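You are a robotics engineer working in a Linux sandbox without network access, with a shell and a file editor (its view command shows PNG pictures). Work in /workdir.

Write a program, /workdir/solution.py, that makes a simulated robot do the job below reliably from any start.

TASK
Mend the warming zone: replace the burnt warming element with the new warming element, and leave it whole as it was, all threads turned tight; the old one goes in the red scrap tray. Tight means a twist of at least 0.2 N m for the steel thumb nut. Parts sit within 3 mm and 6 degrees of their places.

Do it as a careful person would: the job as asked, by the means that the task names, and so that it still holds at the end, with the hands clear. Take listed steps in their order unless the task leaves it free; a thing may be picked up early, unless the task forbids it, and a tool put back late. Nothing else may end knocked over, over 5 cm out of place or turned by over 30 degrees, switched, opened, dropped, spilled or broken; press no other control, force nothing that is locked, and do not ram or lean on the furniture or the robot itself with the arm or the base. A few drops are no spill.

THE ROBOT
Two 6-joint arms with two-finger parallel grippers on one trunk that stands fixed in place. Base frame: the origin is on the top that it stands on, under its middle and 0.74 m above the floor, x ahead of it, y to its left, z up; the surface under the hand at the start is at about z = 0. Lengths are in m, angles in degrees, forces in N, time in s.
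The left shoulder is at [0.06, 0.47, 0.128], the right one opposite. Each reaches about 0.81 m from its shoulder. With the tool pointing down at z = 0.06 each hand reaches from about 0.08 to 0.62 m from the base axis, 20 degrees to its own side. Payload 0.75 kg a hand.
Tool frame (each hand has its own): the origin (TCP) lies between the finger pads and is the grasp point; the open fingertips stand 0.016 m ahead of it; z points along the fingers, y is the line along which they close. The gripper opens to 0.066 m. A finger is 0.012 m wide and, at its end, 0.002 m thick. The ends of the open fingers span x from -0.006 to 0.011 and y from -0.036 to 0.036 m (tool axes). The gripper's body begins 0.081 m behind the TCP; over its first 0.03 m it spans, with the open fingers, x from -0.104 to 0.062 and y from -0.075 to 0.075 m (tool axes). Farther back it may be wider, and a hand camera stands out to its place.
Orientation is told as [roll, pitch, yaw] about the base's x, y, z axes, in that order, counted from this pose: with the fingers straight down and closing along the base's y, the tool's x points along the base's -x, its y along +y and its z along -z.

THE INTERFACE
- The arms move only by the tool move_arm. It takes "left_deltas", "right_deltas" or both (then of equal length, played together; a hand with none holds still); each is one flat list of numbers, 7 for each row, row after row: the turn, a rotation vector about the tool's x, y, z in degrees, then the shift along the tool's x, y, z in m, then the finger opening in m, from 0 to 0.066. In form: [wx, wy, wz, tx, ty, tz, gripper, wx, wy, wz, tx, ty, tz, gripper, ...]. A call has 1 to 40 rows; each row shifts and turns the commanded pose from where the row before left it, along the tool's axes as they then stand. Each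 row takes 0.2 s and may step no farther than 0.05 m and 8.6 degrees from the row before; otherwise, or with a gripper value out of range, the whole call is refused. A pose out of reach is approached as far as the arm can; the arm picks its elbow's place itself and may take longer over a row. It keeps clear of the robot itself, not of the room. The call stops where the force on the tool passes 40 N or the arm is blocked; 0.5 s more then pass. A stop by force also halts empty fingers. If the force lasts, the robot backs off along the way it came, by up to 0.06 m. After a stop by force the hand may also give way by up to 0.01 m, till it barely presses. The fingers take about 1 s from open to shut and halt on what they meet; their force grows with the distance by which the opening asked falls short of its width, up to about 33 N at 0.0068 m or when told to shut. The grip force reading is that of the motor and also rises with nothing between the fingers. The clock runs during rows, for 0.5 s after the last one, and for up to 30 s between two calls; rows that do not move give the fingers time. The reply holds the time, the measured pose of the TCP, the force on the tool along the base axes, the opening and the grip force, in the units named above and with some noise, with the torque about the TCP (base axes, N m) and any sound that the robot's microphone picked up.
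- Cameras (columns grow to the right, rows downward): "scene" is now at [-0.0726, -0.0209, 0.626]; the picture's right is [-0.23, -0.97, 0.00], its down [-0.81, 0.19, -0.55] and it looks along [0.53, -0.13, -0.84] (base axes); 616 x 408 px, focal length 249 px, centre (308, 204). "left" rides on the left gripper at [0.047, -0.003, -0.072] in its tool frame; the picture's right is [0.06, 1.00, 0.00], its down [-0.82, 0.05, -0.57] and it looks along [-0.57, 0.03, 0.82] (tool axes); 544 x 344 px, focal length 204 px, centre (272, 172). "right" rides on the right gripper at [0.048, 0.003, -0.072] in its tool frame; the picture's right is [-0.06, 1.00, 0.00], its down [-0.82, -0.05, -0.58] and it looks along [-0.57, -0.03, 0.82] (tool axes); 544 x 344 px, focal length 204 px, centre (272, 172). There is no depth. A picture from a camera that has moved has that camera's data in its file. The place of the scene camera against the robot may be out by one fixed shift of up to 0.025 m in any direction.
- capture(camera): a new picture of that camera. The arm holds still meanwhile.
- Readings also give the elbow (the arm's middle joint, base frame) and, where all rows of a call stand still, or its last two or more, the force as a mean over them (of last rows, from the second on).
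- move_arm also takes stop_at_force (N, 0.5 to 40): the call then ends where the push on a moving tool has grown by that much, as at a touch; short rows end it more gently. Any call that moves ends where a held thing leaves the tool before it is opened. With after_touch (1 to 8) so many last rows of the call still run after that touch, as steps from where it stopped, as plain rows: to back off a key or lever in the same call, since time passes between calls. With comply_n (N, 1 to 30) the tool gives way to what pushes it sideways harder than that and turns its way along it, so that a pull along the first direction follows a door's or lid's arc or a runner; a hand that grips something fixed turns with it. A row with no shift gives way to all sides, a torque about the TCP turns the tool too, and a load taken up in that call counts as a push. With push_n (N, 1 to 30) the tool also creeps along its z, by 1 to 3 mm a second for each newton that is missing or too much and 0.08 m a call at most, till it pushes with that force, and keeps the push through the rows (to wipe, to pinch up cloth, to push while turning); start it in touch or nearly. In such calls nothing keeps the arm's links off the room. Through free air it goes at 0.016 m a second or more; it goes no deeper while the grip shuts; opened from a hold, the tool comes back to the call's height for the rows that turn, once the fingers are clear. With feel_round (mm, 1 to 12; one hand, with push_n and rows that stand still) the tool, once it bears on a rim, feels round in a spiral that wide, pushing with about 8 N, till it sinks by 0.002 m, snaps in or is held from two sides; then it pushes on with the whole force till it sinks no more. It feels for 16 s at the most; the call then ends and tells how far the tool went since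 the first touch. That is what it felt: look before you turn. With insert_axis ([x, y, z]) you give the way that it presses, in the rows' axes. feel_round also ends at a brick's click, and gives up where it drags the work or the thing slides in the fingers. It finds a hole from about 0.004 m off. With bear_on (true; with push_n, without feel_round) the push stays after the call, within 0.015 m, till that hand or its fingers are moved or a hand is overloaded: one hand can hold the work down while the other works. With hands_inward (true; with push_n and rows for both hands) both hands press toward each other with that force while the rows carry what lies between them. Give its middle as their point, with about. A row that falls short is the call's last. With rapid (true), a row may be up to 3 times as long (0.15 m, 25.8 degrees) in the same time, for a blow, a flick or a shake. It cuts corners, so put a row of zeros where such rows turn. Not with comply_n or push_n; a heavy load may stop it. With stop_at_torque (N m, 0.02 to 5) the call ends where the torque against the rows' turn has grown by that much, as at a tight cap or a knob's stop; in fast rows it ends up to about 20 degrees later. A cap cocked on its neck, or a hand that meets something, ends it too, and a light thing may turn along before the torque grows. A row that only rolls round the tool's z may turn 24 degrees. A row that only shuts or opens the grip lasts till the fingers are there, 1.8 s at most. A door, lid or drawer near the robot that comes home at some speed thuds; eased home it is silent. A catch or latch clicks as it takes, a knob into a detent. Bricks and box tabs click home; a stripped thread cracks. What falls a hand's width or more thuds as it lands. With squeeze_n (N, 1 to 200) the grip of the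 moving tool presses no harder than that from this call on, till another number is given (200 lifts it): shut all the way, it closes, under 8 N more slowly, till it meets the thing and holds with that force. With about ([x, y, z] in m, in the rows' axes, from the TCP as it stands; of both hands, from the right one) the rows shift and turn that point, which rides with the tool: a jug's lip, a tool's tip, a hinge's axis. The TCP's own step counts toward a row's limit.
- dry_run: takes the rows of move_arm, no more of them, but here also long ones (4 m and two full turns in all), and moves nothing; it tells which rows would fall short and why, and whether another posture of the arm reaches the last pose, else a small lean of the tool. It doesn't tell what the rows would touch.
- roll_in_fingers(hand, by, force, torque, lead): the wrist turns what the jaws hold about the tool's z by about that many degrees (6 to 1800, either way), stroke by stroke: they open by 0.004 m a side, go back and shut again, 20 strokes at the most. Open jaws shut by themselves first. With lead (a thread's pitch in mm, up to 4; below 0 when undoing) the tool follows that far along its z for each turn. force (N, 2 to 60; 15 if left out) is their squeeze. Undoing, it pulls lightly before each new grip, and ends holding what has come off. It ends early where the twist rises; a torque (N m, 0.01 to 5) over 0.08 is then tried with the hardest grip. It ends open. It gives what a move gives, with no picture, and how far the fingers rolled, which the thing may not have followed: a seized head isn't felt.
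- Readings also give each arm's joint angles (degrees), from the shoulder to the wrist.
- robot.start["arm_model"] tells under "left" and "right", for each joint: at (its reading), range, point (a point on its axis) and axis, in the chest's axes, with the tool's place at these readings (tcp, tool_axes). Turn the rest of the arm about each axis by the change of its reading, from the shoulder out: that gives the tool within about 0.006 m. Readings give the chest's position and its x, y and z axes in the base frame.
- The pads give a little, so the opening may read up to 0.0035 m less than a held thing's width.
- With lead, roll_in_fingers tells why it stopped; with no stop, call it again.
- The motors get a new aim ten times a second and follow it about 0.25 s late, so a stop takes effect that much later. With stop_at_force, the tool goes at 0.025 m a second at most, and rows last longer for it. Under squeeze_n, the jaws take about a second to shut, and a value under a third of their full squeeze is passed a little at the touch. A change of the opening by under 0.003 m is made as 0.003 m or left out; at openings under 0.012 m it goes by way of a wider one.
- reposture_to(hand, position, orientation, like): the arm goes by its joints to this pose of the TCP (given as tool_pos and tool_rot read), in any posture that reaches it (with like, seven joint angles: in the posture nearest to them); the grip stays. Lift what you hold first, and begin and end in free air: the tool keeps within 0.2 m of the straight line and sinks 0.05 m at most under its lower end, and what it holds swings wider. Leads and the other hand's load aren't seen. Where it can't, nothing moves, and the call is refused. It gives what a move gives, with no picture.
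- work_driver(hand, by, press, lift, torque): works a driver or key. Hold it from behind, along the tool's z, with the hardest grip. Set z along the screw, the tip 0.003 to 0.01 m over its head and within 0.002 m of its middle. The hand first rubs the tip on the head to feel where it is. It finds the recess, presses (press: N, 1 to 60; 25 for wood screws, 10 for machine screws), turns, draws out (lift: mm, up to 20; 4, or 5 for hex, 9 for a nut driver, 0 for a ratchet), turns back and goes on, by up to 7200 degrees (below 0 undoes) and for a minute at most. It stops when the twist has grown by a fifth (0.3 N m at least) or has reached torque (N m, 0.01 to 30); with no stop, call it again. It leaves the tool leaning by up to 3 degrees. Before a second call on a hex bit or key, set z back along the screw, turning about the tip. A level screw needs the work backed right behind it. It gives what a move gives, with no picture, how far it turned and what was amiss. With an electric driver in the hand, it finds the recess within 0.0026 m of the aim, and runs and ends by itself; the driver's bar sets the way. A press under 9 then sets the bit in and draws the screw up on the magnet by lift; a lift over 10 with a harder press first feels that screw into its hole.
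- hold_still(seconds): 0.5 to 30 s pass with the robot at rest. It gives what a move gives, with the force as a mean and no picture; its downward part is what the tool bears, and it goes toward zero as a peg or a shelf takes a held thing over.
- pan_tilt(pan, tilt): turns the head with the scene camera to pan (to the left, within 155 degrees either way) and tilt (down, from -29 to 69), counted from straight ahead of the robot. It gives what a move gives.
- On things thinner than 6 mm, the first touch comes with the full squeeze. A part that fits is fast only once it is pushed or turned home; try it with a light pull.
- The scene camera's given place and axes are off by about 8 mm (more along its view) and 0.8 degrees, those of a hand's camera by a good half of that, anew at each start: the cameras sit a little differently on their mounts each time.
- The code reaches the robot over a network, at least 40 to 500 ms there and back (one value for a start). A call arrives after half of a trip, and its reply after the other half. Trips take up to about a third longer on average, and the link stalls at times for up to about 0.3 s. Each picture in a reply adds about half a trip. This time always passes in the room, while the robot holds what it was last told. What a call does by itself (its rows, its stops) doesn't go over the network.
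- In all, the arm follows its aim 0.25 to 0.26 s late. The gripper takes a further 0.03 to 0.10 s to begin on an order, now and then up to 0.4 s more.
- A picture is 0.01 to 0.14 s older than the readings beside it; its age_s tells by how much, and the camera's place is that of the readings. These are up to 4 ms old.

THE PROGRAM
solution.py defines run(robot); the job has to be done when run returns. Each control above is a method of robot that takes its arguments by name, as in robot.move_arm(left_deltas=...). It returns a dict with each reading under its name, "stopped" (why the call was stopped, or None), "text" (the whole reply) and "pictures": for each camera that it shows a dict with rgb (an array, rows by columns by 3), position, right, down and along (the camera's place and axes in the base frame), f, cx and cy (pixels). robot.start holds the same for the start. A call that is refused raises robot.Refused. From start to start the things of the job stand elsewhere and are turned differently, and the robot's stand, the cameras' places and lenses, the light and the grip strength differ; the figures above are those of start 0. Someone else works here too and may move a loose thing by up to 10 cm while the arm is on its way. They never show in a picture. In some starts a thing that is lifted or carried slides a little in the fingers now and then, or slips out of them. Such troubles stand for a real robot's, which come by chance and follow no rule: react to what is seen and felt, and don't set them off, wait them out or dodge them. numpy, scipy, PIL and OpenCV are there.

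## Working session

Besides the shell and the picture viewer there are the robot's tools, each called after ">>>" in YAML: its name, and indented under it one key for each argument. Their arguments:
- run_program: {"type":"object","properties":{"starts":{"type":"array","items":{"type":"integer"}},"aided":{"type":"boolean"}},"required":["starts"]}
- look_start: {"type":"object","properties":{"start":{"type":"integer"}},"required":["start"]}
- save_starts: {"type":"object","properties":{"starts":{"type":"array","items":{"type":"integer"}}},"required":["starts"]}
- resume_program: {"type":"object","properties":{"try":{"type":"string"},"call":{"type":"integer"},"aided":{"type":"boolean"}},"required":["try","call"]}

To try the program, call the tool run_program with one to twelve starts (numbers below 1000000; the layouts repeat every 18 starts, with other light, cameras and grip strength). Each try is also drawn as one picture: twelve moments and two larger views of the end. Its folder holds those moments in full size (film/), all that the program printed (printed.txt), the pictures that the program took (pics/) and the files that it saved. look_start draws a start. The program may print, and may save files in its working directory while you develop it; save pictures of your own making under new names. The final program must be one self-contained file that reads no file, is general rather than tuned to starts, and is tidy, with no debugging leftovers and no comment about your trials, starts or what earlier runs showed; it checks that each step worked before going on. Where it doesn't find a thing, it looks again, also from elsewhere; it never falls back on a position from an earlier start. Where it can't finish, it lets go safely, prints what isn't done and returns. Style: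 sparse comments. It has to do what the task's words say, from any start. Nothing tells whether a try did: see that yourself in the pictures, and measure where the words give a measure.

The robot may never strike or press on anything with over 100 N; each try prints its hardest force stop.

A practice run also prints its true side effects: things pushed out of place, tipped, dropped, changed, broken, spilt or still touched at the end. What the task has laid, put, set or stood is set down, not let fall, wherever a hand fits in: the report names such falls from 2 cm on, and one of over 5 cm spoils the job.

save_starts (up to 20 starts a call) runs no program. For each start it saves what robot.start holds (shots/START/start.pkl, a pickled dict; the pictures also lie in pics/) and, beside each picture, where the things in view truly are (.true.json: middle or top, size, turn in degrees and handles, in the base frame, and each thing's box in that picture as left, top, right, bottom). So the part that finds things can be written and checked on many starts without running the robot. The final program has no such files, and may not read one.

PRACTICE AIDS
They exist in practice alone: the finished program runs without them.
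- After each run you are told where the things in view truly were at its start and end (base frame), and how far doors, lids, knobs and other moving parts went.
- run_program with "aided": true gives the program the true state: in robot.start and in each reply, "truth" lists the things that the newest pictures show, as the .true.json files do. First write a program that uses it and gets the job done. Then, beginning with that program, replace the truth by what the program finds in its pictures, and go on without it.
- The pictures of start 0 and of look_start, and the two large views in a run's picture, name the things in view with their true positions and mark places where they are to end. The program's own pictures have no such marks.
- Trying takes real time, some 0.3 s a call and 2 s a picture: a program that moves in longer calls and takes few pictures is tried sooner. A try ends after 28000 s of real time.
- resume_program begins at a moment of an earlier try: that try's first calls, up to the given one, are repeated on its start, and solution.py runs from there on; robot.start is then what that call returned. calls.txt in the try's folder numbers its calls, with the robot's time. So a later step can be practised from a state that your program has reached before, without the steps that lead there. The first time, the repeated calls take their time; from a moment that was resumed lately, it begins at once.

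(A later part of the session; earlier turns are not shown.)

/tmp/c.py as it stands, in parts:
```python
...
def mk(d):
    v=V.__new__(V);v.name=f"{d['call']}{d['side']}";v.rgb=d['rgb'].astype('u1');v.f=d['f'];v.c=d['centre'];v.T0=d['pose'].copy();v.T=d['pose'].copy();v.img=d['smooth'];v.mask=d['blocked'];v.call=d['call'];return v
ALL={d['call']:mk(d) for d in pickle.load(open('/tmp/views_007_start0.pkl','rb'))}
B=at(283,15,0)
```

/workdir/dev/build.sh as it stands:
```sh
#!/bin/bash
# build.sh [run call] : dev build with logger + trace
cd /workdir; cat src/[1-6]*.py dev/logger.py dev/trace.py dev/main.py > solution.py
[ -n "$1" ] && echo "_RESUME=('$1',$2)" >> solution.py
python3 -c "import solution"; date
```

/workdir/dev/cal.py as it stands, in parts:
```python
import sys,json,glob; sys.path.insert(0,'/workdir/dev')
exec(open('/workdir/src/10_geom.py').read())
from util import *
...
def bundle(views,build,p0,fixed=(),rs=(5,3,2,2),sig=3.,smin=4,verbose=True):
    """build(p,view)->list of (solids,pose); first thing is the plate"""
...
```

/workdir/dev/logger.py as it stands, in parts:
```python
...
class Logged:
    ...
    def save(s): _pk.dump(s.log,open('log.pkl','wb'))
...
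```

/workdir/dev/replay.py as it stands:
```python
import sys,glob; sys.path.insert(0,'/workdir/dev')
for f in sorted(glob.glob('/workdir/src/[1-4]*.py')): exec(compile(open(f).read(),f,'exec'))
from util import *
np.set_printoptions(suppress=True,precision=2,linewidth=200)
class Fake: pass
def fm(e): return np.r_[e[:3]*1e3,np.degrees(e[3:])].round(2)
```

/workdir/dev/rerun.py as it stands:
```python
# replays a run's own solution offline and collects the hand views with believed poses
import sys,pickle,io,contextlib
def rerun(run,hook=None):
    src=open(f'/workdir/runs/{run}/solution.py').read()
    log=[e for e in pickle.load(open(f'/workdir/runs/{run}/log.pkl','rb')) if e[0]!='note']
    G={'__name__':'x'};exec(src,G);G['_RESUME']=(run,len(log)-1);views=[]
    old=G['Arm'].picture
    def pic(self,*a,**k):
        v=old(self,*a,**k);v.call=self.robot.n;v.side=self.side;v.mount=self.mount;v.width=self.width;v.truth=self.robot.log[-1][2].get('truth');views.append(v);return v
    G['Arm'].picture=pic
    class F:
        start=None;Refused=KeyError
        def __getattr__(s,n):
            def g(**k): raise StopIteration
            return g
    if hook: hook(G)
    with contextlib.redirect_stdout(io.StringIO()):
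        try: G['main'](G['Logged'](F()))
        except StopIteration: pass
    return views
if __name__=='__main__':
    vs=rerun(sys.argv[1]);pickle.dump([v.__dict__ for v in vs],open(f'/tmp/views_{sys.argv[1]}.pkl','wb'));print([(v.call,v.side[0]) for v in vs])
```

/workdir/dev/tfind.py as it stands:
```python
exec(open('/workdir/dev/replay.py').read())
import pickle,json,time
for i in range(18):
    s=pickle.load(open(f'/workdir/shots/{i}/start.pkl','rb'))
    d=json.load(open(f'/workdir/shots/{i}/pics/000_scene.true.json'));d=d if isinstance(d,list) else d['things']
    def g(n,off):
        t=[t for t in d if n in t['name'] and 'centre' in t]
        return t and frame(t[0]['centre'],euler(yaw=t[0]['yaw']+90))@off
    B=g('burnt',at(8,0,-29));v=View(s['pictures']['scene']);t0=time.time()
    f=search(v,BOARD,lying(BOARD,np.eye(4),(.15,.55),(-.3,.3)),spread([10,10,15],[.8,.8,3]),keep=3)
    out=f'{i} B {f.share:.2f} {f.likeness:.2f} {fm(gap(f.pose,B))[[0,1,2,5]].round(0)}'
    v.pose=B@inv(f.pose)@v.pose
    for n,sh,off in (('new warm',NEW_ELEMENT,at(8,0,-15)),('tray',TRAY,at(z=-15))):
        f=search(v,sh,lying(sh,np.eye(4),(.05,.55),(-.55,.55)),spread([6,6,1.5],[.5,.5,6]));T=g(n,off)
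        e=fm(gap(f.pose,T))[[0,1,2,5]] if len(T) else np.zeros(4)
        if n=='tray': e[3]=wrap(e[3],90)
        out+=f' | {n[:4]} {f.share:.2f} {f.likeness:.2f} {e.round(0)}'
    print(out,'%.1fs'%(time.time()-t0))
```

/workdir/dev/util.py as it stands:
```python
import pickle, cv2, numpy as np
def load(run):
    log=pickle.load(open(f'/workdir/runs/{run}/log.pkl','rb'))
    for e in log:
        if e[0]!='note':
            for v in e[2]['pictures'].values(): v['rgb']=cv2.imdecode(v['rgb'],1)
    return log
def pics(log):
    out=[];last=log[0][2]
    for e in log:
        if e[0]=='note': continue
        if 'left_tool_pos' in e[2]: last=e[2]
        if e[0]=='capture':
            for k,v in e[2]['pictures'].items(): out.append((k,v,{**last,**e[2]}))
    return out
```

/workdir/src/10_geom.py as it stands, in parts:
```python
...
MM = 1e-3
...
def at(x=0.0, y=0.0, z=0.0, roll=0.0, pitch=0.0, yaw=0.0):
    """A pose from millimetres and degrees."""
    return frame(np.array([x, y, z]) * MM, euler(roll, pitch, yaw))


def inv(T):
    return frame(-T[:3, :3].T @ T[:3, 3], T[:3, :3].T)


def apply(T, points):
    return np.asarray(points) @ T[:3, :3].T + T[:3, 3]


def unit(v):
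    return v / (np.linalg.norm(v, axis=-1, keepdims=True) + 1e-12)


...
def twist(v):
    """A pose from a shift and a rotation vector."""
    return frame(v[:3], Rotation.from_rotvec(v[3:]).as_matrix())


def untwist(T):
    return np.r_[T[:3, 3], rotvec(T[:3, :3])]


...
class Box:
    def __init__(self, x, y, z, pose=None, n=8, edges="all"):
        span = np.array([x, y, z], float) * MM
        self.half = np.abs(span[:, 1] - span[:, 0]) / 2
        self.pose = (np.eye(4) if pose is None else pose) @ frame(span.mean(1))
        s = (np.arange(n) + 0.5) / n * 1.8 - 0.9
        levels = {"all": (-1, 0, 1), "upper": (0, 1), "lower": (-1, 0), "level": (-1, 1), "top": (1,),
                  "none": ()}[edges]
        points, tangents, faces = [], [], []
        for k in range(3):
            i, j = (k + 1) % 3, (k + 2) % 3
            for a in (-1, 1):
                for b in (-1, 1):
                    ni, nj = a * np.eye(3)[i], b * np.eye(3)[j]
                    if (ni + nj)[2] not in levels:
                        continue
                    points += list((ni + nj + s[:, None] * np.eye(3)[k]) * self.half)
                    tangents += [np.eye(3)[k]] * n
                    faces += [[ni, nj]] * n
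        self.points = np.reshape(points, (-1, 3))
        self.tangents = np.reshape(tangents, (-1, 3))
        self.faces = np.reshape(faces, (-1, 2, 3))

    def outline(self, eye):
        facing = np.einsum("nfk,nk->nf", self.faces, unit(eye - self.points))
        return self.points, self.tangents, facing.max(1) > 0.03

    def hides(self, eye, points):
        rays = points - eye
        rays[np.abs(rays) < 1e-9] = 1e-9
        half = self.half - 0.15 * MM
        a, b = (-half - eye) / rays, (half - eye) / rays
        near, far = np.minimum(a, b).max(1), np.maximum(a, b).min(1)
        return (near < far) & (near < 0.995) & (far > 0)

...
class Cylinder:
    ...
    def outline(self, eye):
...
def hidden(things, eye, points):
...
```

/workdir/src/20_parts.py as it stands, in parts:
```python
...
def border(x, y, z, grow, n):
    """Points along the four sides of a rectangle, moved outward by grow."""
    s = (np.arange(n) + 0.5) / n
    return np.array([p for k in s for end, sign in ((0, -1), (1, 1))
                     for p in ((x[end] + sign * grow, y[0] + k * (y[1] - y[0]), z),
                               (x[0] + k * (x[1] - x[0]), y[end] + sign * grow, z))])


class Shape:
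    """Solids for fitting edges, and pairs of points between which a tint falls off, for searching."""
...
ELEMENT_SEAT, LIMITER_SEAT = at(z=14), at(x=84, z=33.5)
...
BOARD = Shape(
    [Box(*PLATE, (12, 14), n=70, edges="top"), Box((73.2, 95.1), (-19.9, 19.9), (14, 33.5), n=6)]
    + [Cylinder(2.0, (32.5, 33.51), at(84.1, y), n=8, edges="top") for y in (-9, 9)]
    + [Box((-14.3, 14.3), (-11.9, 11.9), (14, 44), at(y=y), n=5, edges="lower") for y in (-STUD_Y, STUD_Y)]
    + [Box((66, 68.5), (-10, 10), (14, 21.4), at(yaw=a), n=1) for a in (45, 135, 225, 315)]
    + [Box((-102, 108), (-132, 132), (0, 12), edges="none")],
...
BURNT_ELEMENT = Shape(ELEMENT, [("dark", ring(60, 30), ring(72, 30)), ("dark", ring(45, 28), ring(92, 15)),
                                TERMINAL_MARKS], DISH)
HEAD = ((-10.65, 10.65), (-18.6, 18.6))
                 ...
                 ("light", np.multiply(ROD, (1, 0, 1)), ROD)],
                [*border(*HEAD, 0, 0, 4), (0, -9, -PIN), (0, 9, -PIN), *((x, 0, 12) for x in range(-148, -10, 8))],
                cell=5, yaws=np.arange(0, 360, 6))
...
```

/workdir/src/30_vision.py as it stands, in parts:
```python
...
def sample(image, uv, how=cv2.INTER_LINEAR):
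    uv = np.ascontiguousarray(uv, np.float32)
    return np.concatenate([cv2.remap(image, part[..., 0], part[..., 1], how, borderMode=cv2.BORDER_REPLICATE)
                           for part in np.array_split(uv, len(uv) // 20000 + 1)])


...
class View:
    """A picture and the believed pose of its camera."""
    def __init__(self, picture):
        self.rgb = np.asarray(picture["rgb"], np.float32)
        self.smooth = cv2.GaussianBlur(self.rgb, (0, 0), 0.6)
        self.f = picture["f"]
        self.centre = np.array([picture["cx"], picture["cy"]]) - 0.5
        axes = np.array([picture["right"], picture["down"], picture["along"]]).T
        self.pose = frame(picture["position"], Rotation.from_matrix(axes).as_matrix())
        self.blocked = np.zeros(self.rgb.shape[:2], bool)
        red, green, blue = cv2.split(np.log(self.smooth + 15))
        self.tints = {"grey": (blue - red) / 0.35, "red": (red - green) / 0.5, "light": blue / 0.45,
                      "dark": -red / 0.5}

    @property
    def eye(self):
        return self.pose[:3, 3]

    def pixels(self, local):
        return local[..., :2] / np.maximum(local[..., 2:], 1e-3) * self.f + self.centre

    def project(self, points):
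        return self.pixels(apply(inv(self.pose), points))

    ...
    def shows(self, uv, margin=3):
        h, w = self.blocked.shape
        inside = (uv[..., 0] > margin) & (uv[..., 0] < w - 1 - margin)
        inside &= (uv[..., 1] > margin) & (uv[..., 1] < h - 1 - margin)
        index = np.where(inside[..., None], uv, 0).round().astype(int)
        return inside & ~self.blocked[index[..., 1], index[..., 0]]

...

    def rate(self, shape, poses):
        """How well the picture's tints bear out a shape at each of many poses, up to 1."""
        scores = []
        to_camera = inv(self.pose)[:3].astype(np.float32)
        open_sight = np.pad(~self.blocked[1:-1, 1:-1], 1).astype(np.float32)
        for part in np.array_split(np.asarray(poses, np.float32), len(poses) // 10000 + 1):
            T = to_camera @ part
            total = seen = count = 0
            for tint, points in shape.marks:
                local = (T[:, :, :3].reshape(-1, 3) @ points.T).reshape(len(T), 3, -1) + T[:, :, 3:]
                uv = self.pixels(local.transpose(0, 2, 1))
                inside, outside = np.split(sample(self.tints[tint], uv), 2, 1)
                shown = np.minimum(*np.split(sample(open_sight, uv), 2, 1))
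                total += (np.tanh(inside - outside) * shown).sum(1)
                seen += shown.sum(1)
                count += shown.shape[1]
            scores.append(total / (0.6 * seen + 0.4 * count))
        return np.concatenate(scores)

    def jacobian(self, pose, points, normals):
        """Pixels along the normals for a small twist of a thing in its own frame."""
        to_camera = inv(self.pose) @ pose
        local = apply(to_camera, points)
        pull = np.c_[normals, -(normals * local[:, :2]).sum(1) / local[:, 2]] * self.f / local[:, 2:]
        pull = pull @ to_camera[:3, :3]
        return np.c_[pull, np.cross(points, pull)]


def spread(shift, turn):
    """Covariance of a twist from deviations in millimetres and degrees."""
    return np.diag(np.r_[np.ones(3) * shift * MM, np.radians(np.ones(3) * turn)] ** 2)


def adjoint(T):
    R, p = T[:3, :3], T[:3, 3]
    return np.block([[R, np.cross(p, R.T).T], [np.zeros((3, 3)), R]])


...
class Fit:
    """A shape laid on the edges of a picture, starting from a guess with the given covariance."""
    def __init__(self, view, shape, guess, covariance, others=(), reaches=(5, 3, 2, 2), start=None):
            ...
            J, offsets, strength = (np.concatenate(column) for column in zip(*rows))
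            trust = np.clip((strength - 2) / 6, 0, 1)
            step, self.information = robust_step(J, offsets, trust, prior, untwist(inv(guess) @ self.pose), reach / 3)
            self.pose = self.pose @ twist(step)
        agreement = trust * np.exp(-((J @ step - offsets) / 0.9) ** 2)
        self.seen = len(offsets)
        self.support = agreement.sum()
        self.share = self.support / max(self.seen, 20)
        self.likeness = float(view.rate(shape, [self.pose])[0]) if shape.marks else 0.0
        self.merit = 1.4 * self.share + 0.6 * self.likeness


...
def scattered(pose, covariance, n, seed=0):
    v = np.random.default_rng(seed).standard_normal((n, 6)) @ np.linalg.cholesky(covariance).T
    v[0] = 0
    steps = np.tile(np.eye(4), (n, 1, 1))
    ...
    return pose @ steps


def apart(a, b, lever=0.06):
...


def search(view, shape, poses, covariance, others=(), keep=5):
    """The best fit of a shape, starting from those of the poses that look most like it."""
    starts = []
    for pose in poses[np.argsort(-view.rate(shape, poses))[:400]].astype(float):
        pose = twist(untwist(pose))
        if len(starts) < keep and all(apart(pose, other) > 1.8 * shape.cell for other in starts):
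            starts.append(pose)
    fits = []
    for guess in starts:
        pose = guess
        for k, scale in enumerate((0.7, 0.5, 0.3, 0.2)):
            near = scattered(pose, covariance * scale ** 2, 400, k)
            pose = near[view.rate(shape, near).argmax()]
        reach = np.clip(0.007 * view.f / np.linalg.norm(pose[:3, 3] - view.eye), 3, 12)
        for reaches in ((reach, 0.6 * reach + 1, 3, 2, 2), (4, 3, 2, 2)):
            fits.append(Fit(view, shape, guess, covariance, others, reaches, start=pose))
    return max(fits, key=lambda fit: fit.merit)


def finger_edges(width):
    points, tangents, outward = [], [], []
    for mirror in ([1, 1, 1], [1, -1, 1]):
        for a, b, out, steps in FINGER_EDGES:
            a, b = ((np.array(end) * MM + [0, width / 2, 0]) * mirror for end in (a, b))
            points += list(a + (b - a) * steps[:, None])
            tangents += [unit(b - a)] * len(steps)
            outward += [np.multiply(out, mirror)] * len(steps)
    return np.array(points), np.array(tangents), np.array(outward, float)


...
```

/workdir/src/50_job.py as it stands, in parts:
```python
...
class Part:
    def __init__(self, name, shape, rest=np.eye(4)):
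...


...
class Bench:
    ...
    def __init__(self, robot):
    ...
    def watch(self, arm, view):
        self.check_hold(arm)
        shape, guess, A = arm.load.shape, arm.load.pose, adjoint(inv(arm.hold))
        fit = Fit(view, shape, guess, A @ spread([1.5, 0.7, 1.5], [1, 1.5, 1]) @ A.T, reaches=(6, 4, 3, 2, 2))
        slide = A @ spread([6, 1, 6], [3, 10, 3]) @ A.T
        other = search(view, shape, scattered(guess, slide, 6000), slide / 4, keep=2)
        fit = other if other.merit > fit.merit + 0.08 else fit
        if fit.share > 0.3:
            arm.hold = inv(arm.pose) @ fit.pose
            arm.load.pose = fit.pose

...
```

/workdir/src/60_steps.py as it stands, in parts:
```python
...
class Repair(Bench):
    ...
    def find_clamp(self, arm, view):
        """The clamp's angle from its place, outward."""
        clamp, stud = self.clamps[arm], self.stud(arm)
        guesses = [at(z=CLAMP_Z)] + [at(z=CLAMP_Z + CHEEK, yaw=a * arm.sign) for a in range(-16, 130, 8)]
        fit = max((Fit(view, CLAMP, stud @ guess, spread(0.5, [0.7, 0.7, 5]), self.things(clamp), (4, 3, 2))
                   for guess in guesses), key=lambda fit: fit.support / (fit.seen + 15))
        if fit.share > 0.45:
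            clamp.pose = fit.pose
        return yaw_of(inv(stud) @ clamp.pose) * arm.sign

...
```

```bash
cd /workdir && cat > dev/calls.py <<'EOF'
import sys,pickle,cv2,numpy as np
from PIL import Image,ImageDraw
# calls.py run cols scale call... -> /tmp/a.png
log=[e for e in pickle.load(open(f'/workdir/runs/{sys.argv[1]}/log.pkl','rb')) if e[0]=='capture'];cols=int(sys.argv[2]);sc=float(sys.argv[3]);ims=[]
for c in sys.argv[4:]:
    e=min(log,key=lambda e:abs(e[2]['call']-int(c)));k,v=list(e[2]['pictures'].items())[0]
    i=Image.fromarray(cv2.imdecode(v['rgb'],1));i=i.resize((int(544*sc),int(544*sc*i.height/i.width)),Image.LANCZOS);ImageDraw.Draw(i).text((3,3),f"{e[2]['call']} {k}",fill=(0,255,0));ims.append(i)
w=max(i.width for i in ims);h=max(i.height for i in ims);W=Image.new('RGB',(w*cols,h*((len(ims)+cols-1)//cols)))
for j,i in enumerate(ims): W.paste(i,(w*(j%cols),h*(j//cols)))
W.save('/tmp/a.png')
EOF
python3 dev/calls.py 010_start0 3 0.9 175 180 190 192 196 200
```

```text
(no output)
```

View /tmp/a.png

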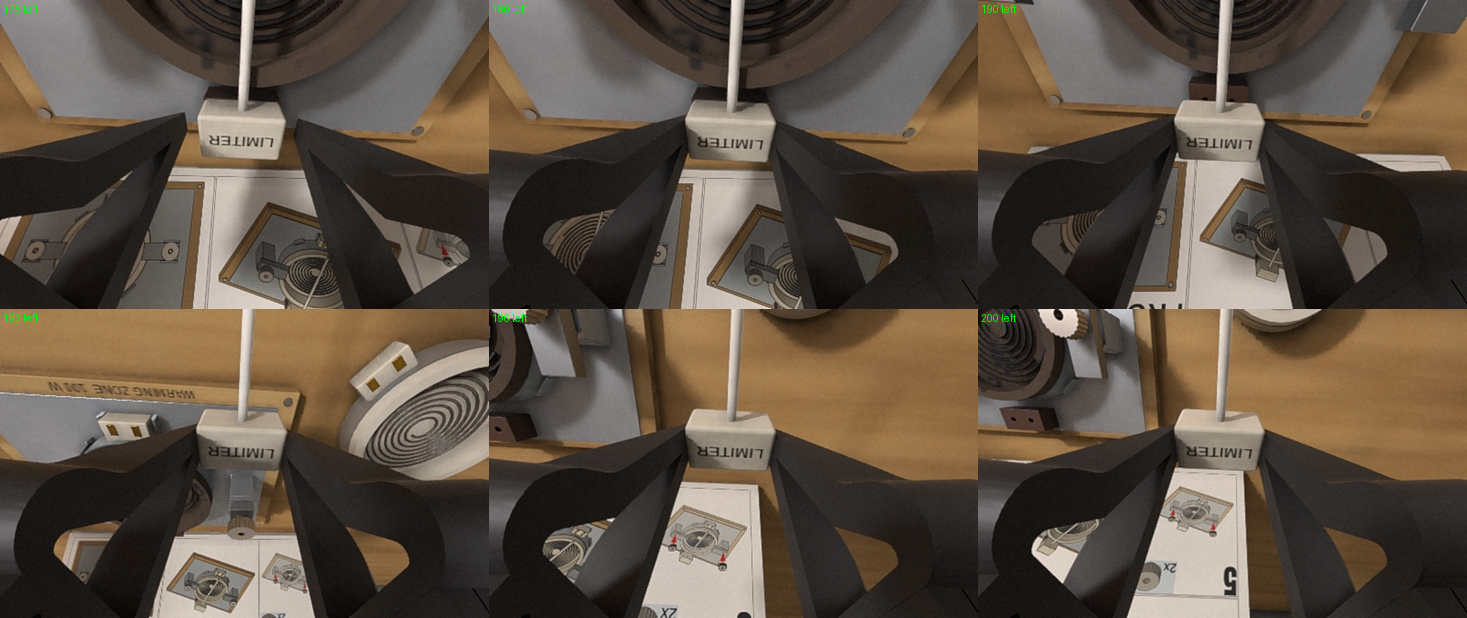

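```bash
cd /workdir; python3 dev/rerun.py 010_start0 >/dev/null; python3 - <<'EOF'
s=open('/workdir/src/10_geom.py').read()
s=s.replace('''    def __init__(self, x, y, z, pose=None, n=8, edges="all"):
        span = np.array([x, y, z], float) * MM
''','''    def __init__(self, x, y, z, pose=None, n=8, edges="all", rounded=0.0):
        span = np.array([x, y, z], float) * MM
        self.rounded = rounded * MM
''').replace("s[:, None] * np.eye(3)[k]) * self.half)","s[:, None] * np.eye(3)[k]) * (self.half - self.rounded))")
s=s.replace('''        return self.points, self.tangents, facing.max(1) > 0.03
''','''        if not self.rounded:
            return self.points, self.tangents, facing.max(1) > 0.03
        grazed = np.einsum("nf,nfk->nk", unit(np.abs(facing[:, ::-1])), self.faces)
        return self.points + self.rounded * grazed, self.tangents, facing.prod(1) < 0
''').replace("half = self.half - 0.15 * MM\n        a, b","half = self.half - 0.15 * MM - self.rounded\n        a, b")
open('/workdir/src/10_geom.py','w').write(s)
EOF
cat > /tmp/c2.py <<'EOF'
exec(open('/tmp/c.py').read())
A2={d['call']:mk(d) for d in pickle.load(open('/tmp/views_010_start0.pkl','rb'))}
PL=[Box((-92,98),(-120,120),(12,14),n=70,edges='top')]
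SO=[Box((73.2,95.1),(-19.9,19.9),(14,33.5))]
p0=dict(x0=73,x1=95,y=19,z0=33.5,z1=55.5,rz=47.8,rr=2.2,rx=-63,r=2,eo=63.9,ei=55.7,ez=30,ex=0)
def build(p,v): return [(PL+SO,B),([Cylinder(65,(0,20),n=90,bore=55.7,edges='none'),Cylinder(p['eo'],(20,p['ez']),n=90,bore=p['ei'],edges='top'),Box((-80.4,-60),(-17.5,17.5),(2,15),edges='upper')],B@at(x=p['ex'],z=14)),([Box((p['x0'],p['x1']),(-p['y'],p['y']),(p['z0'],p['z1']),n=24,rounded=p['r']),Cylinder(p['rr'],(p['rx'],73),at(z=p['rz'],pitch=90),edges='sides',sides=40),Box((p['rx'],p['rx']+2),(-1,1),(46,50),n=2,edges='none')],B)]
for r in (1,1.5,2,3):
    vs=[ALL[k] for k in (3,5,7,111,116,121,126,130,132,134,211,216,221)]
    p=bundle(vs,build,{**p0,'r':r},fixed=('rx','r'),rs=(3,2,2),verbose=False)
p=bundle(vs,build,{**p0},fixed=('rx','y','z0'),rs=(3,2,2),verbose=False)
EOF
python3 /tmp/c2.py
```

```text
Traceback (most recent call last):
  File "/workdir/dev/rerun.py", line 22, in <module>
    vs=rerun(sys.argv[1]);pickle.dump([v.__dict__ for v in vs],open(f'/tmp/views_{sys.argv[1]}.pkl','wb'));print([(v.call,v.side[0]) for v in vs])
  File "/workdir/dev/rerun.py", line 18, in rerun
    try: G['main'](G['Logged'](F()))
         ~~~~~~~~~^^^^^^^^^^^^^^^^^^
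  File "<string>", line 1470, in main
  File "<string>", line 1310, in unplug_limiter
  File "<string>", line 1140, in set_down
  File "<string>", line 1118, in carry
  File "<string>", line 1449, in g
  File "<string>", line 1112, in route
x.Trouble: there is no free way for the limiter
Traceback (most recent call last):
  File "/tmp/c2.py", line 2, in <module>
    A2={d['call']:mk(d) for d in pickle.load(open('/tmp/views_010_start0.pkl','rb'))}
                                             ~~~~^^^^^^^^^^^^^^^^^^^^^^^^^^^^^^^^^^
FileNotFoundError: [Errno 2] No such file or directory: '/tmp/views_010_start0.pkl'
```

```bash
cd /workdir && sed -i 's/except StopIteration: pass/except Exception as e: sys.stderr.write(repr(e)+"\\n")/; s/pickle.dump(\[v.__dict__ for v in vs\]/pickle.dump([{k:x for k,x in v.__dict__.items() if k!="tints"} for v in vs]/' dev/rerun.py; python3 dev/rerun.py 010_start0 >/dev/null; python3 /tmp/c2.py
```

```text
x0=73.15, x1=94.54, y=18.78, z0=34.02, z1=55.97, rz=47.66, rr=2.17, eo=63.82, ei=55.62, ez=30.02, ex=0.12
x0=73.06, x1=94.99, y=18.91, z0=33.82, z1=55.95, rz=47.62, rr=2.17, eo=63.81, ei=55.62, ez=29.99, ex=0.15
x0=72.96, x1=95.04, y=19.03, z0=33.67, z1=56.06, rz=47.62, rr=2.17, eo=63.81, ei=55.62, ez=29.99, ex=0.15
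x0=72.75, x1=95.13, y=19.28, z0=33.39, z1=56.36, rz=47.64, rr=2.17, eo=63.81, ei=55.62, ez=30.01, ex=0.15
x0=73.02, x1=95.09, z1=55.99, rz=47.57, rr=2.17, r=1.92, eo=63.83, ei=55.64, ez=29.94, ex=0.18Trouble('there is no free way for the limiter')
```

```bash
cd /workdir && python3 - <<'EOF'
s=open('/workdir/src/20_parts.py').read()
a=s.index('HEAD = ');b=s.index('                [*border(*HEAD, 0, 0, 4)')
s=s[:a]+'''HEAD = ((-11, 11), (-19, 19))
ROD = [(x, y, 14.1) for x in np.linspace(-30, -140, 9) for y in (-7, 7)]
LIMITER = Shape([Box(*HEAD, (0.1, 22.5), n=18, rounded=2),
                 Cylinder(2.17, (11, 147), at(z=14.1, pitch=-90), n=10, edges="upper", sides=36)],
                [("light", border(*HEAD, 22, -4, 3), border(*HEAD, 11, 14, 3)),
                 ("light", np.multiply(ROD, (1, 0, 1)), ROD)],
'''+s[b:]
open('/workdir/src/20_parts.py','w').write(s)
EOF
cat > dev/vlib.py <<'EOF'
exec(open('/workdir/dev/replay.py').read())
import pickle,time
from PIL import Image,ImageDraw
def views(run):
    out={}
    for d in pickle.load(open(f'/tmp/views_{run}.pkl','rb')):
        v=View(dict(rgb=d['rgb'],f=1,cx=0,cy=0,right=[1,0,0],down=[0,1,0],along=[0,0,1],position=[0,0,0]));v.__dict__.update(d);out[d['call']]=v
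    return out
def overlay(v,things,sc=1.0,crop=None):
    im=Image.fromarray(v.rgb.astype('u1'));im=im.resize((int(im.width*sc),int(im.height*sc)),Image.BICUBIC);d=ImageDraw.Draw(im)
    cols=[(0,255,0),(255,0,255),(0,255,255),(255,255,0),(255,0,0),(80,80,255)]
    for k,(sol,pose) in enumerate(things):
        P,T,ok=outline(sol,pose,v.eye);P=apply(pose,P);ok&=~hidden([(sol,pose)],v.eye,P)&v.shows(v.project(P))
        for x,y in (v.project(P[ok])+.5)*sc: d.rectangle([x-1,y-1,x,y],fill=cols[k%6])
    if crop: im=im.crop([int(c*sc) for c in crop])
    ImageDraw.Draw(im).text((2,2),str(getattr(v,'call','')),fill=(0,255,0));return im
def grid(ims,cols,out='/tmp/a.png'):
    w=max(i.width for i in ims);h=max(i.height for i in ims);W=Image.new('RGB',(w*cols,h*((len(ims)+cols-1)//cols)))
    for j,i in enumerate(ims): W.paste(i,(w*(j%cols),h*(j//cols)))
    W.save(out)
EOF
cat > /tmp/t.py <<'EOF'
exec(open('/workdir/dev/vlib.py').read())
B=at(283,15,0)
for run,ref,ks in (('007_start0',223,(223,231,245,249)),('010_start0',180,(180,186,190,192,194,200))):
    V=views(run)
    if run[:3]=='010': f=Fit(V[ref],BOARD,B,spread(10,1),reaches=(40,25,12,6,3,2,2));B=f.pose
    rel=inv(V[ref].pose)@B@LIMITER_SEAT
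    for k in ks:
        v=V[k];v.blocked[:]=0;T=v.pose@rel
        f=Fit(v,LIMITER,T,spread(3,5),reaches=(6,4,3,2,2));print(k,'%.2f %.2f %d'%(f.share,f.likeness,f.seen),fm(untwist(inv(T)@f.pose)),'sd',fm(np.sqrt(np.diag(np.linalg.inv(f.information)))))
EOF
python3 /tmp/t.py
```

```text
223 0.85 0.56 124 [ 0.66 -0.21 -0.01 -0.13 -0.28 -0.18] sd [0.13 0.13 0.17 0.51 0.69 0.11]
231 0.82 0.46 124 [ 0.51 -0.21  0.47 -0.14  0.06 -0.2 ] sd [0.13 0.13 0.17 0.47 0.66 0.12]
245 0.81 0.54 124 [ 0.64 -0.01  0.51  0.21  0.1   0.  ] sd [0.13 0.13 0.18 0.49 0.72 0.12]
249 0.81 0.56 124 [ 0.5  -0.03  0.56  0.15  0.46 -0.01] sd [0.13 0.12 0.17 0.47 0.71 0.12]
180 0.87 0.56 123 [-0.24 -0.22 -0.26 -0.23 -0.36 -0.53] sd [0.14 0.13 0.15 0.5  0.72 0.11]
186 0.90 0.38 123 [-0.22 -0.15 -0.29  0.14 -0.42 -0.55] sd [0.13 0.13 0.15 0.49 0.7  0.11]
190 0.86 0.40 123 [-0.34 -0.2  -0.   -0.1   0.09 -0.52] sd [0.14 0.12 0.16 0.46 0.76 0.11]
192 0.88 0.42 123 [ 0.02 -0.54 -0.53 -1.13 -0.39 -0.75] sd [0.13 0.12 0.15 0.49 0.76 0.13]
194 0.84 0.47 123 [-0.04 -0.48 -0.27 -1.09 -0.68 -0.67] sd [0.13 0.12 0.16 0.49 0.77 0.13]
200 0.78 0.32 123 [-0.09 -0.45 -0.4  -0.63 -0.3  -0.55] sd [0.14 0.13 0.18 0.48 0.73 0.14]
```

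```bash
cd /workdir && python3 - <<'EOF'
s=open('/workdir/src/30_vision.py').read()
a=s.index('    def rate(self');b=s.index('    def jacobian(')
s=s[:a]+'''    def spots(self, poses, points):
        """Pixels of a thing's points at each of many poses."""
        T = inv(self.pose)[:3].astype(np.float32) @ np.asarray(poses, np.float32)
        local = (T[:, :, :3].reshape(-1, 3) @ points.T.astype(np.float32)).reshape(len(T), 3, -1) + T[:, :, 3:]
        return self.pixels(local.transpose(0, 2, 1))

    def likeness(self, shape, poses):
        """How well the picture's tints bear out a shape at each pose, up to 1."""
        scores = []
        open_sight = np.pad(~self.blocked[1:-1, 1:-1], 1).astype(np.float32)
        for part in np.array_split(poses, len(poses) // 10000 + 1):
            total, seen, count = np.zeros(len(part)), np.zeros(len(part)), 1e-6
            for tint, points in shape.marks:
                uv = self.spots(part, points)
                inside, outside = np.split(sample(self.tints[tint], uv), 2, 1)
                shown = np.minimum(*np.split(sample(open_sight, uv), 2, 1))
                total += (np.tanh(inside - outside) * shown).sum(1)
                seen += shown.sum(1)
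                count += shown.shape[1]
            scores.append(total / (0.6 * seen + 0.4 * count))
        return np.concatenate(scores)

    def contour(self, shape, poses, about):
        """How well the picture's edges run along a shape's outline at poses near a given one, up to 1."""
        points, tangents, seen = outline(shape.solids, about, self.eye)
        seen &= ~hidden([(shape.solids, about)], self.eye, apply(about, points))
        uv = self.spots(poses, points[seen])
        du, dv = np.moveaxis(unit(self.spots(poses, points[seen] + MM * tangents[seen]) - uv), -1, 0)
        grain, shown = sample(self.grain, uv), self.shows(uv)
        along = grain[..., 0] * (dv * dv - du * du) - grain[..., 1] * 2 * du * dv
        return (along * shown).sum(1) / (0.6 * shown.sum(1) + 0.4 * seen.sum())

'''+s[b:]
s=s.replace('''                      "dark": -red / 0.5}
''','''                      "dark": -red / 0.5}
        du, dv = (cv2.Sobel(self.smooth, -1, *order, scale=1 / 8) for order in ((1, 0), (0, 1)))
        tensor = np.dstack([(du * du - dv * dv).sum(2), (2 * du * dv).sum(2), (du * du + dv * dv).sum(2)])
        tensor = cv2.GaussianBlur(tensor, (0, 0), 0.8)
        self.grain = tensor[..., :2] / (tensor[..., 2:] + 50)
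''')
s=s.replace("float(view.rate(shape, [self.pose])[0]) if shape.marks else 0.0","float(view.likeness(shape, [self.pose])[0])")
a=s.index('def search(');b=s.index('def finger_edges(')
s=s[:a]+'''def search(view, shape, poses, covariance, others=(), keep=5, scores=None):
    """The best fit of a shape, starting from those of the poses that look most like it."""
    starts = []
    for pose in poses[np.argsort(-(view.likeness(shape, poses) if scores is None else scores))[:600]]:
        pose = twist(untwist(pose.astype(float)))
        if len(starts) < keep and all(apart(pose, other) > 1.8 * shape.cell for other in starts):
            starts.append(pose)
    fits = []
    for guess in starts:
        pose = guess
        for k, scale in enumerate((0.7, 0.5, 0.35, 0.25, 0.15)):
            near = scattered(pose, covariance * scale ** 2, 300, k)
            pose = near[(0.6 * view.likeness(shape, near) + view.contour(shape, near, pose)).argmax()]
        fits += [Fit(view, shape, guess, covariance, others, reaches, pose) for reaches in ((8, 5, 3, 2, 2), (3, 2, 2))]
    return max(fits, key=lambda fit: fit.merit)


def follow(view, shape, guess, hold):
    """The fit of a held thing, which may have slid between the fingers."""
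    A = adjoint(inv(hold))
    round_axis = spread(0, [0, 0, 6]) * (shape is not LIMITER)
    firm = A @ spread([1.5, 0.7, 1.5], [1, 1.5, 0.7]) @ A.T + round_axis / 16
    loose = A @ spread([6 if shape is LIMITER else 1, 0.7, 6], [1 if shape is LIMITER else 4, 12, 1]) @ A.T + round_axis
    fit = Fit(view, shape, guess, firm, reaches=(5, 3, 2, 2))
    near = scattered(guess, loose, 4000)
    other = search(view, shape, near, loose / 4, keep=4, scores=view.contour(shape, near, guess))
    return other if other.support > 1.06 * fit.support + 2 and other.share > fit.share + 0.04 else fit


'''+s[b:]
open('/workdir/src/30_vision.py','w').write(s)
s=open('/workdir/src/50_job.py').read()
a=s.index('        shape, guess, A = arm.load.shape');b=s.index('        if fit.share > 0.3:\n            arm.hold')
s=s[:a]+'''        blocked = view.blocked
        view.blocked = blocked & (arm.load is not self.limiter)
        fit = follow(view, arm.load.shape, arm.load.pose, arm.hold)
        view.blocked = blocked
'''+s[b:]
s=s.replace("if fit.share > 0.3:\n            arm.hold","if fit.share > 0.45:\n            arm.hold")
open('/workdir/src/50_job.py','w').write(s)
EOF
cat > /tmp/t.py <<'EOF'
exec(open('/workdir/dev/vlib.py').read())
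B=at(283,15,0);rng=np.random.default_rng(1)
for run,ref,ks,sh,seat in (('007_start0',223,(223,231,245,249),LIMITER,LIMITER_SEAT),('007_start0',275,(284,287,292),BURNT_ELEMENT,ELEMENT_SEAT),('010_start0',180,(180,190,192,194,200),LIMITER,LIMITER_SEAT)):
    V=views(run)
    if run[:3]=='010': f=Fit(V[ref],BOARD,B,spread(10,1),reaches=(40,25,12,6,3,2,2));B=f.pose
    rel=inv(V[ref].pose)@B@seat
    for k in ks:
        v=V[k];T=v.pose@rel;H=v.pose@inv(v.mount)
        if sh is LIMITER: v.blocked[:]=0
        f0=Fit(v,sh,T,spread(2,2),reaches=(8,6,4,3,2,2));T=f0.pose;out=[];t0=time.time()
        for n in range(12):
            G=H@at(rng.normal()*4*(sh is LIMITER),0,rng.normal()*4,pitch=rng.normal()*10)@inv(H)@T if n else T
            f=follow(v,sh,G,inv(H)@G);e=untwist(inv(T)@f.pose);e[5]*=sh is LIMITER;out.append('%.1f/%.2f'%(np.linalg.norm(e*np.repeat([1e3,60],3)),f.share))
        print(k,'%.2f'%f0.share,*out,'%.2fs'%((time.time()-t0)/12))
EOF
python3 /tmp/t.py; python3 dev/tfind.py
```

```text
223 0.85 0.1/0.85 1.0/0.85 0.9/0.85 1.6/0.84 2.0/0.83 0.7/0.85 1.0/0.85 0.4/0.86 0.3/0.85 0.6/0.85 0.8/0.85 0.3/0.85 0.18s
231 0.82 0.0/0.82 0.6/0.82 0.6/0.82 0.4/0.83 0.2/0.82 1.0/0.81 0.2/0.82 0.4/0.82 0.1/0.83 0.8/0.82 0.3/0.82 0.2/0.82 0.18s
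245 0.81 0.0/0.81 0.7/0.81 4.1/0.84 2.0/0.78 0.1/0.81 0.1/0.81 0.5/0.80 4.9/0.84 3.2/0.77 1.3/0.81 0.3/0.81 0.7/0.82 0.17s
249 0.81 0.0/0.81 5.6/0.76 0.8/0.81 0.6/0.81 0.1/0.81 5.8/0.76 2.4/0.78 1.0/0.81 0.2/0.81 1.3/0.80 0.5/0.81 3.9/0.77 0.17s
284 0.84 0.0/0.84 0.1/0.84 12.0/0.77 0.3/0.84 0.1/0.84 0.3/0.83 0.2/0.83 0.1/0.83 0.5/0.81 0.1/0.84 0.2/0.83 0.4/0.81 0.20s
287 0.80 0.0/0.80 0.9/0.74 0.1/0.80 0.1/0.80 0.1/0.77 0.1/0.80 2.1/0.74 0.1/0.75 0.3/0.76 0.1/0.78 0.1/0.78 0.4/0.79 0.20s
292 0.79 0.0/0.79 1.4/0.75 0.3/0.77 0.2/0.77 0.3/0.78 0.3/0.77 0.2/0.79 0.3/0.79 0.4/0.77 0.2/0.78 0.3/0.78 0.1/0.78 0.20s
180 0.87 0.1/0.87 0.8/0.87 0.8/0.87 0.7/0.87 0.5/0.87 0.3/0.87 1.0/0.86 0.3/0.87 2.7/0.84 0.4/0.87 2.8/0.82 0.3/0.87 0.18s
190 0.86 0.0/0.86 0.5/0.86 2.6/0.80 0.2/0.86 0.5/0.86 0.2/0.86 3.3/0.84 0.2/0.86 1.8/0.83 1.0/0.86 0.9/0.86 2.0/0.83 0.17s
192 0.88 0.1/0.88 0.7/0.87 0.6/0.88 0.3/0.87 0.4/0.88 0.4/0.88 0.2/0.88 0.9/0.87 0.3/0.88 0.1/0.88 0.4/0.87 0.1/0.88 0.17s
194 0.84 0.2/0.84 0.1/0.84 0.6/0.84 0.6/0.84 2.5/0.79 0.1/0.84 0.2/0.85 0.2/0.84 0.6/0.84 0.5/0.83 0.5/0.84 0.4/0.84 0.17s
200 0.78 0.1/0.78 0.3/0.78 0.4/0.78 40.5/0.74 40.8/0.77 0.4/0.78 0.6/0.78 0.5/0.78 1.3/0.77 4.7/0.79 2.4/0.82 1.4/0.77 0.17s
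0 B 0.80 0.86 [-16.  -5. -16.  -0.] | new  0.85 0.95 [-0.  1.  1.  0.] | tray 0.64 0.57 [ 1. -0. -3. -1.] 1.3s
1 B 0.79 0.85 [ 2. -4. -1.  0.] | new  0.83 0.84 [-0. -1.  1. -1.] | tray 0.73 0.61 [ 0.  2.  1. -0.] 1.3s
2 B 0.79 0.80 [-12.  -1.  -2.   0.] | new  0.84 0.92 [-1.  1.  0. -0.] | tray 0.63 0.57 [ 2. -3. -4.  0.] 1.3s
3 B 0.76 0.84 [-7. 21. -8. -0.] | new  0.81 0.88 [ 0.  0.  1. -2.] | tray 0.52 0.59 [-6.  9.  2. -0.] 1.3s
4 B 0.79 0.87 [ 7. -9. -1. -1.] | new  0.86 0.83 [-0. -0.  0. -0.] | tray 0.72 0.59 [ 2. -0.  1. -0.] 1.2s
5 B 0.80 0.84 [-4. -5.  6.  0.] | new  0.83 0.88 [-1. -0. -1. -0.] | tray 0.58 0.54 [ 3. -4. -5.  1.] 1.3s
6 B 0.79 0.85 [6. 5. 6. 0.] | new  0.79 0.88 [-1.  0.  0. -0.] | tray 0.63 0.54 [ 3. -3. -3.  0.] 1.3s
7 B 0.79 0.84 [-21. -24.  -3.  -0.] | new  0.79 0.88 [ 0. -1. -1.  0.] | tray 0.73 0.63 [ 3.  0.  1. -1.] 1.2s
8 B 0.81 0.87 [ -9. -13.  -2.   0.] | new  0.83 0.77 [-0.  0.  1.  8.] | tray 0.57 0.54 [ 4. -3. -5.  0.] 1.3s
9 B 0.77 0.86 [ 0. -2. -8. -1.] | new  0.83 0.80 [-0.  1.  1. -8.] | tray 0.64 0.58 [ 2. -2. -4.  0.] 1.3s
10 B 0.80 0.85 [  8.   0. -23.   0.] | new  0.81 0.93 [ 0.  1.  0. -0.] | tray 0.62 0.54 [ 2. -3. -3. -0.] 1.5s
11 B 0.78 0.86 [-25.   3.   4.  -1.] | new  0.81 0.76 [  0.   1.   2. -78.] | tray 0.56 0.57 [-7.  6.  2.  0.] 1.4s
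12 B 0.79 0.87 [-9. -5. -1. -0.] | new  0.84 0.88 [1. 0. 0. 1.] | tray 0.57 0.58 [ 0. -1. -0.  0.] 1.4s
13 B 0.81 0.86 [-3. -3.  8. -0.] | new  0.82 0.93 [-0. -1.  1. -1.] | tray 0.62 0.57 [ 4. -3. -3. -0.] 1.4s
14 B 0.75 0.86 [11. -9. -2. -0.] | new  0.87 0.89 [ 0. -1. -0. -0.] | tray 0.65 0.57 [ 2. -0. -1. -0.] 1.3s
15 B 0.80 0.85 [11. -9.  9.  0.] | new  0.82 0.87 [-0. -0. -0.  0.] | tray 0.70 0.59 [ 1. -1. -1. -0.] 1.3s
16 B 0.75 0.84 [-17.  12.   4.   0.] | new  0.79 0.84 [-0. -1.  0. -1.] | tray 0.64 0.58 [ 3. -2. -2.  1.] 1.4s
17 B 0.75 0.86 [ 6.  5. -6.  0.] | new  0.84 0.89 [-1. -0.  0. -0.] | tray 0.64 0.56 [ 6. -3. -3.  0.] 1.3s
```

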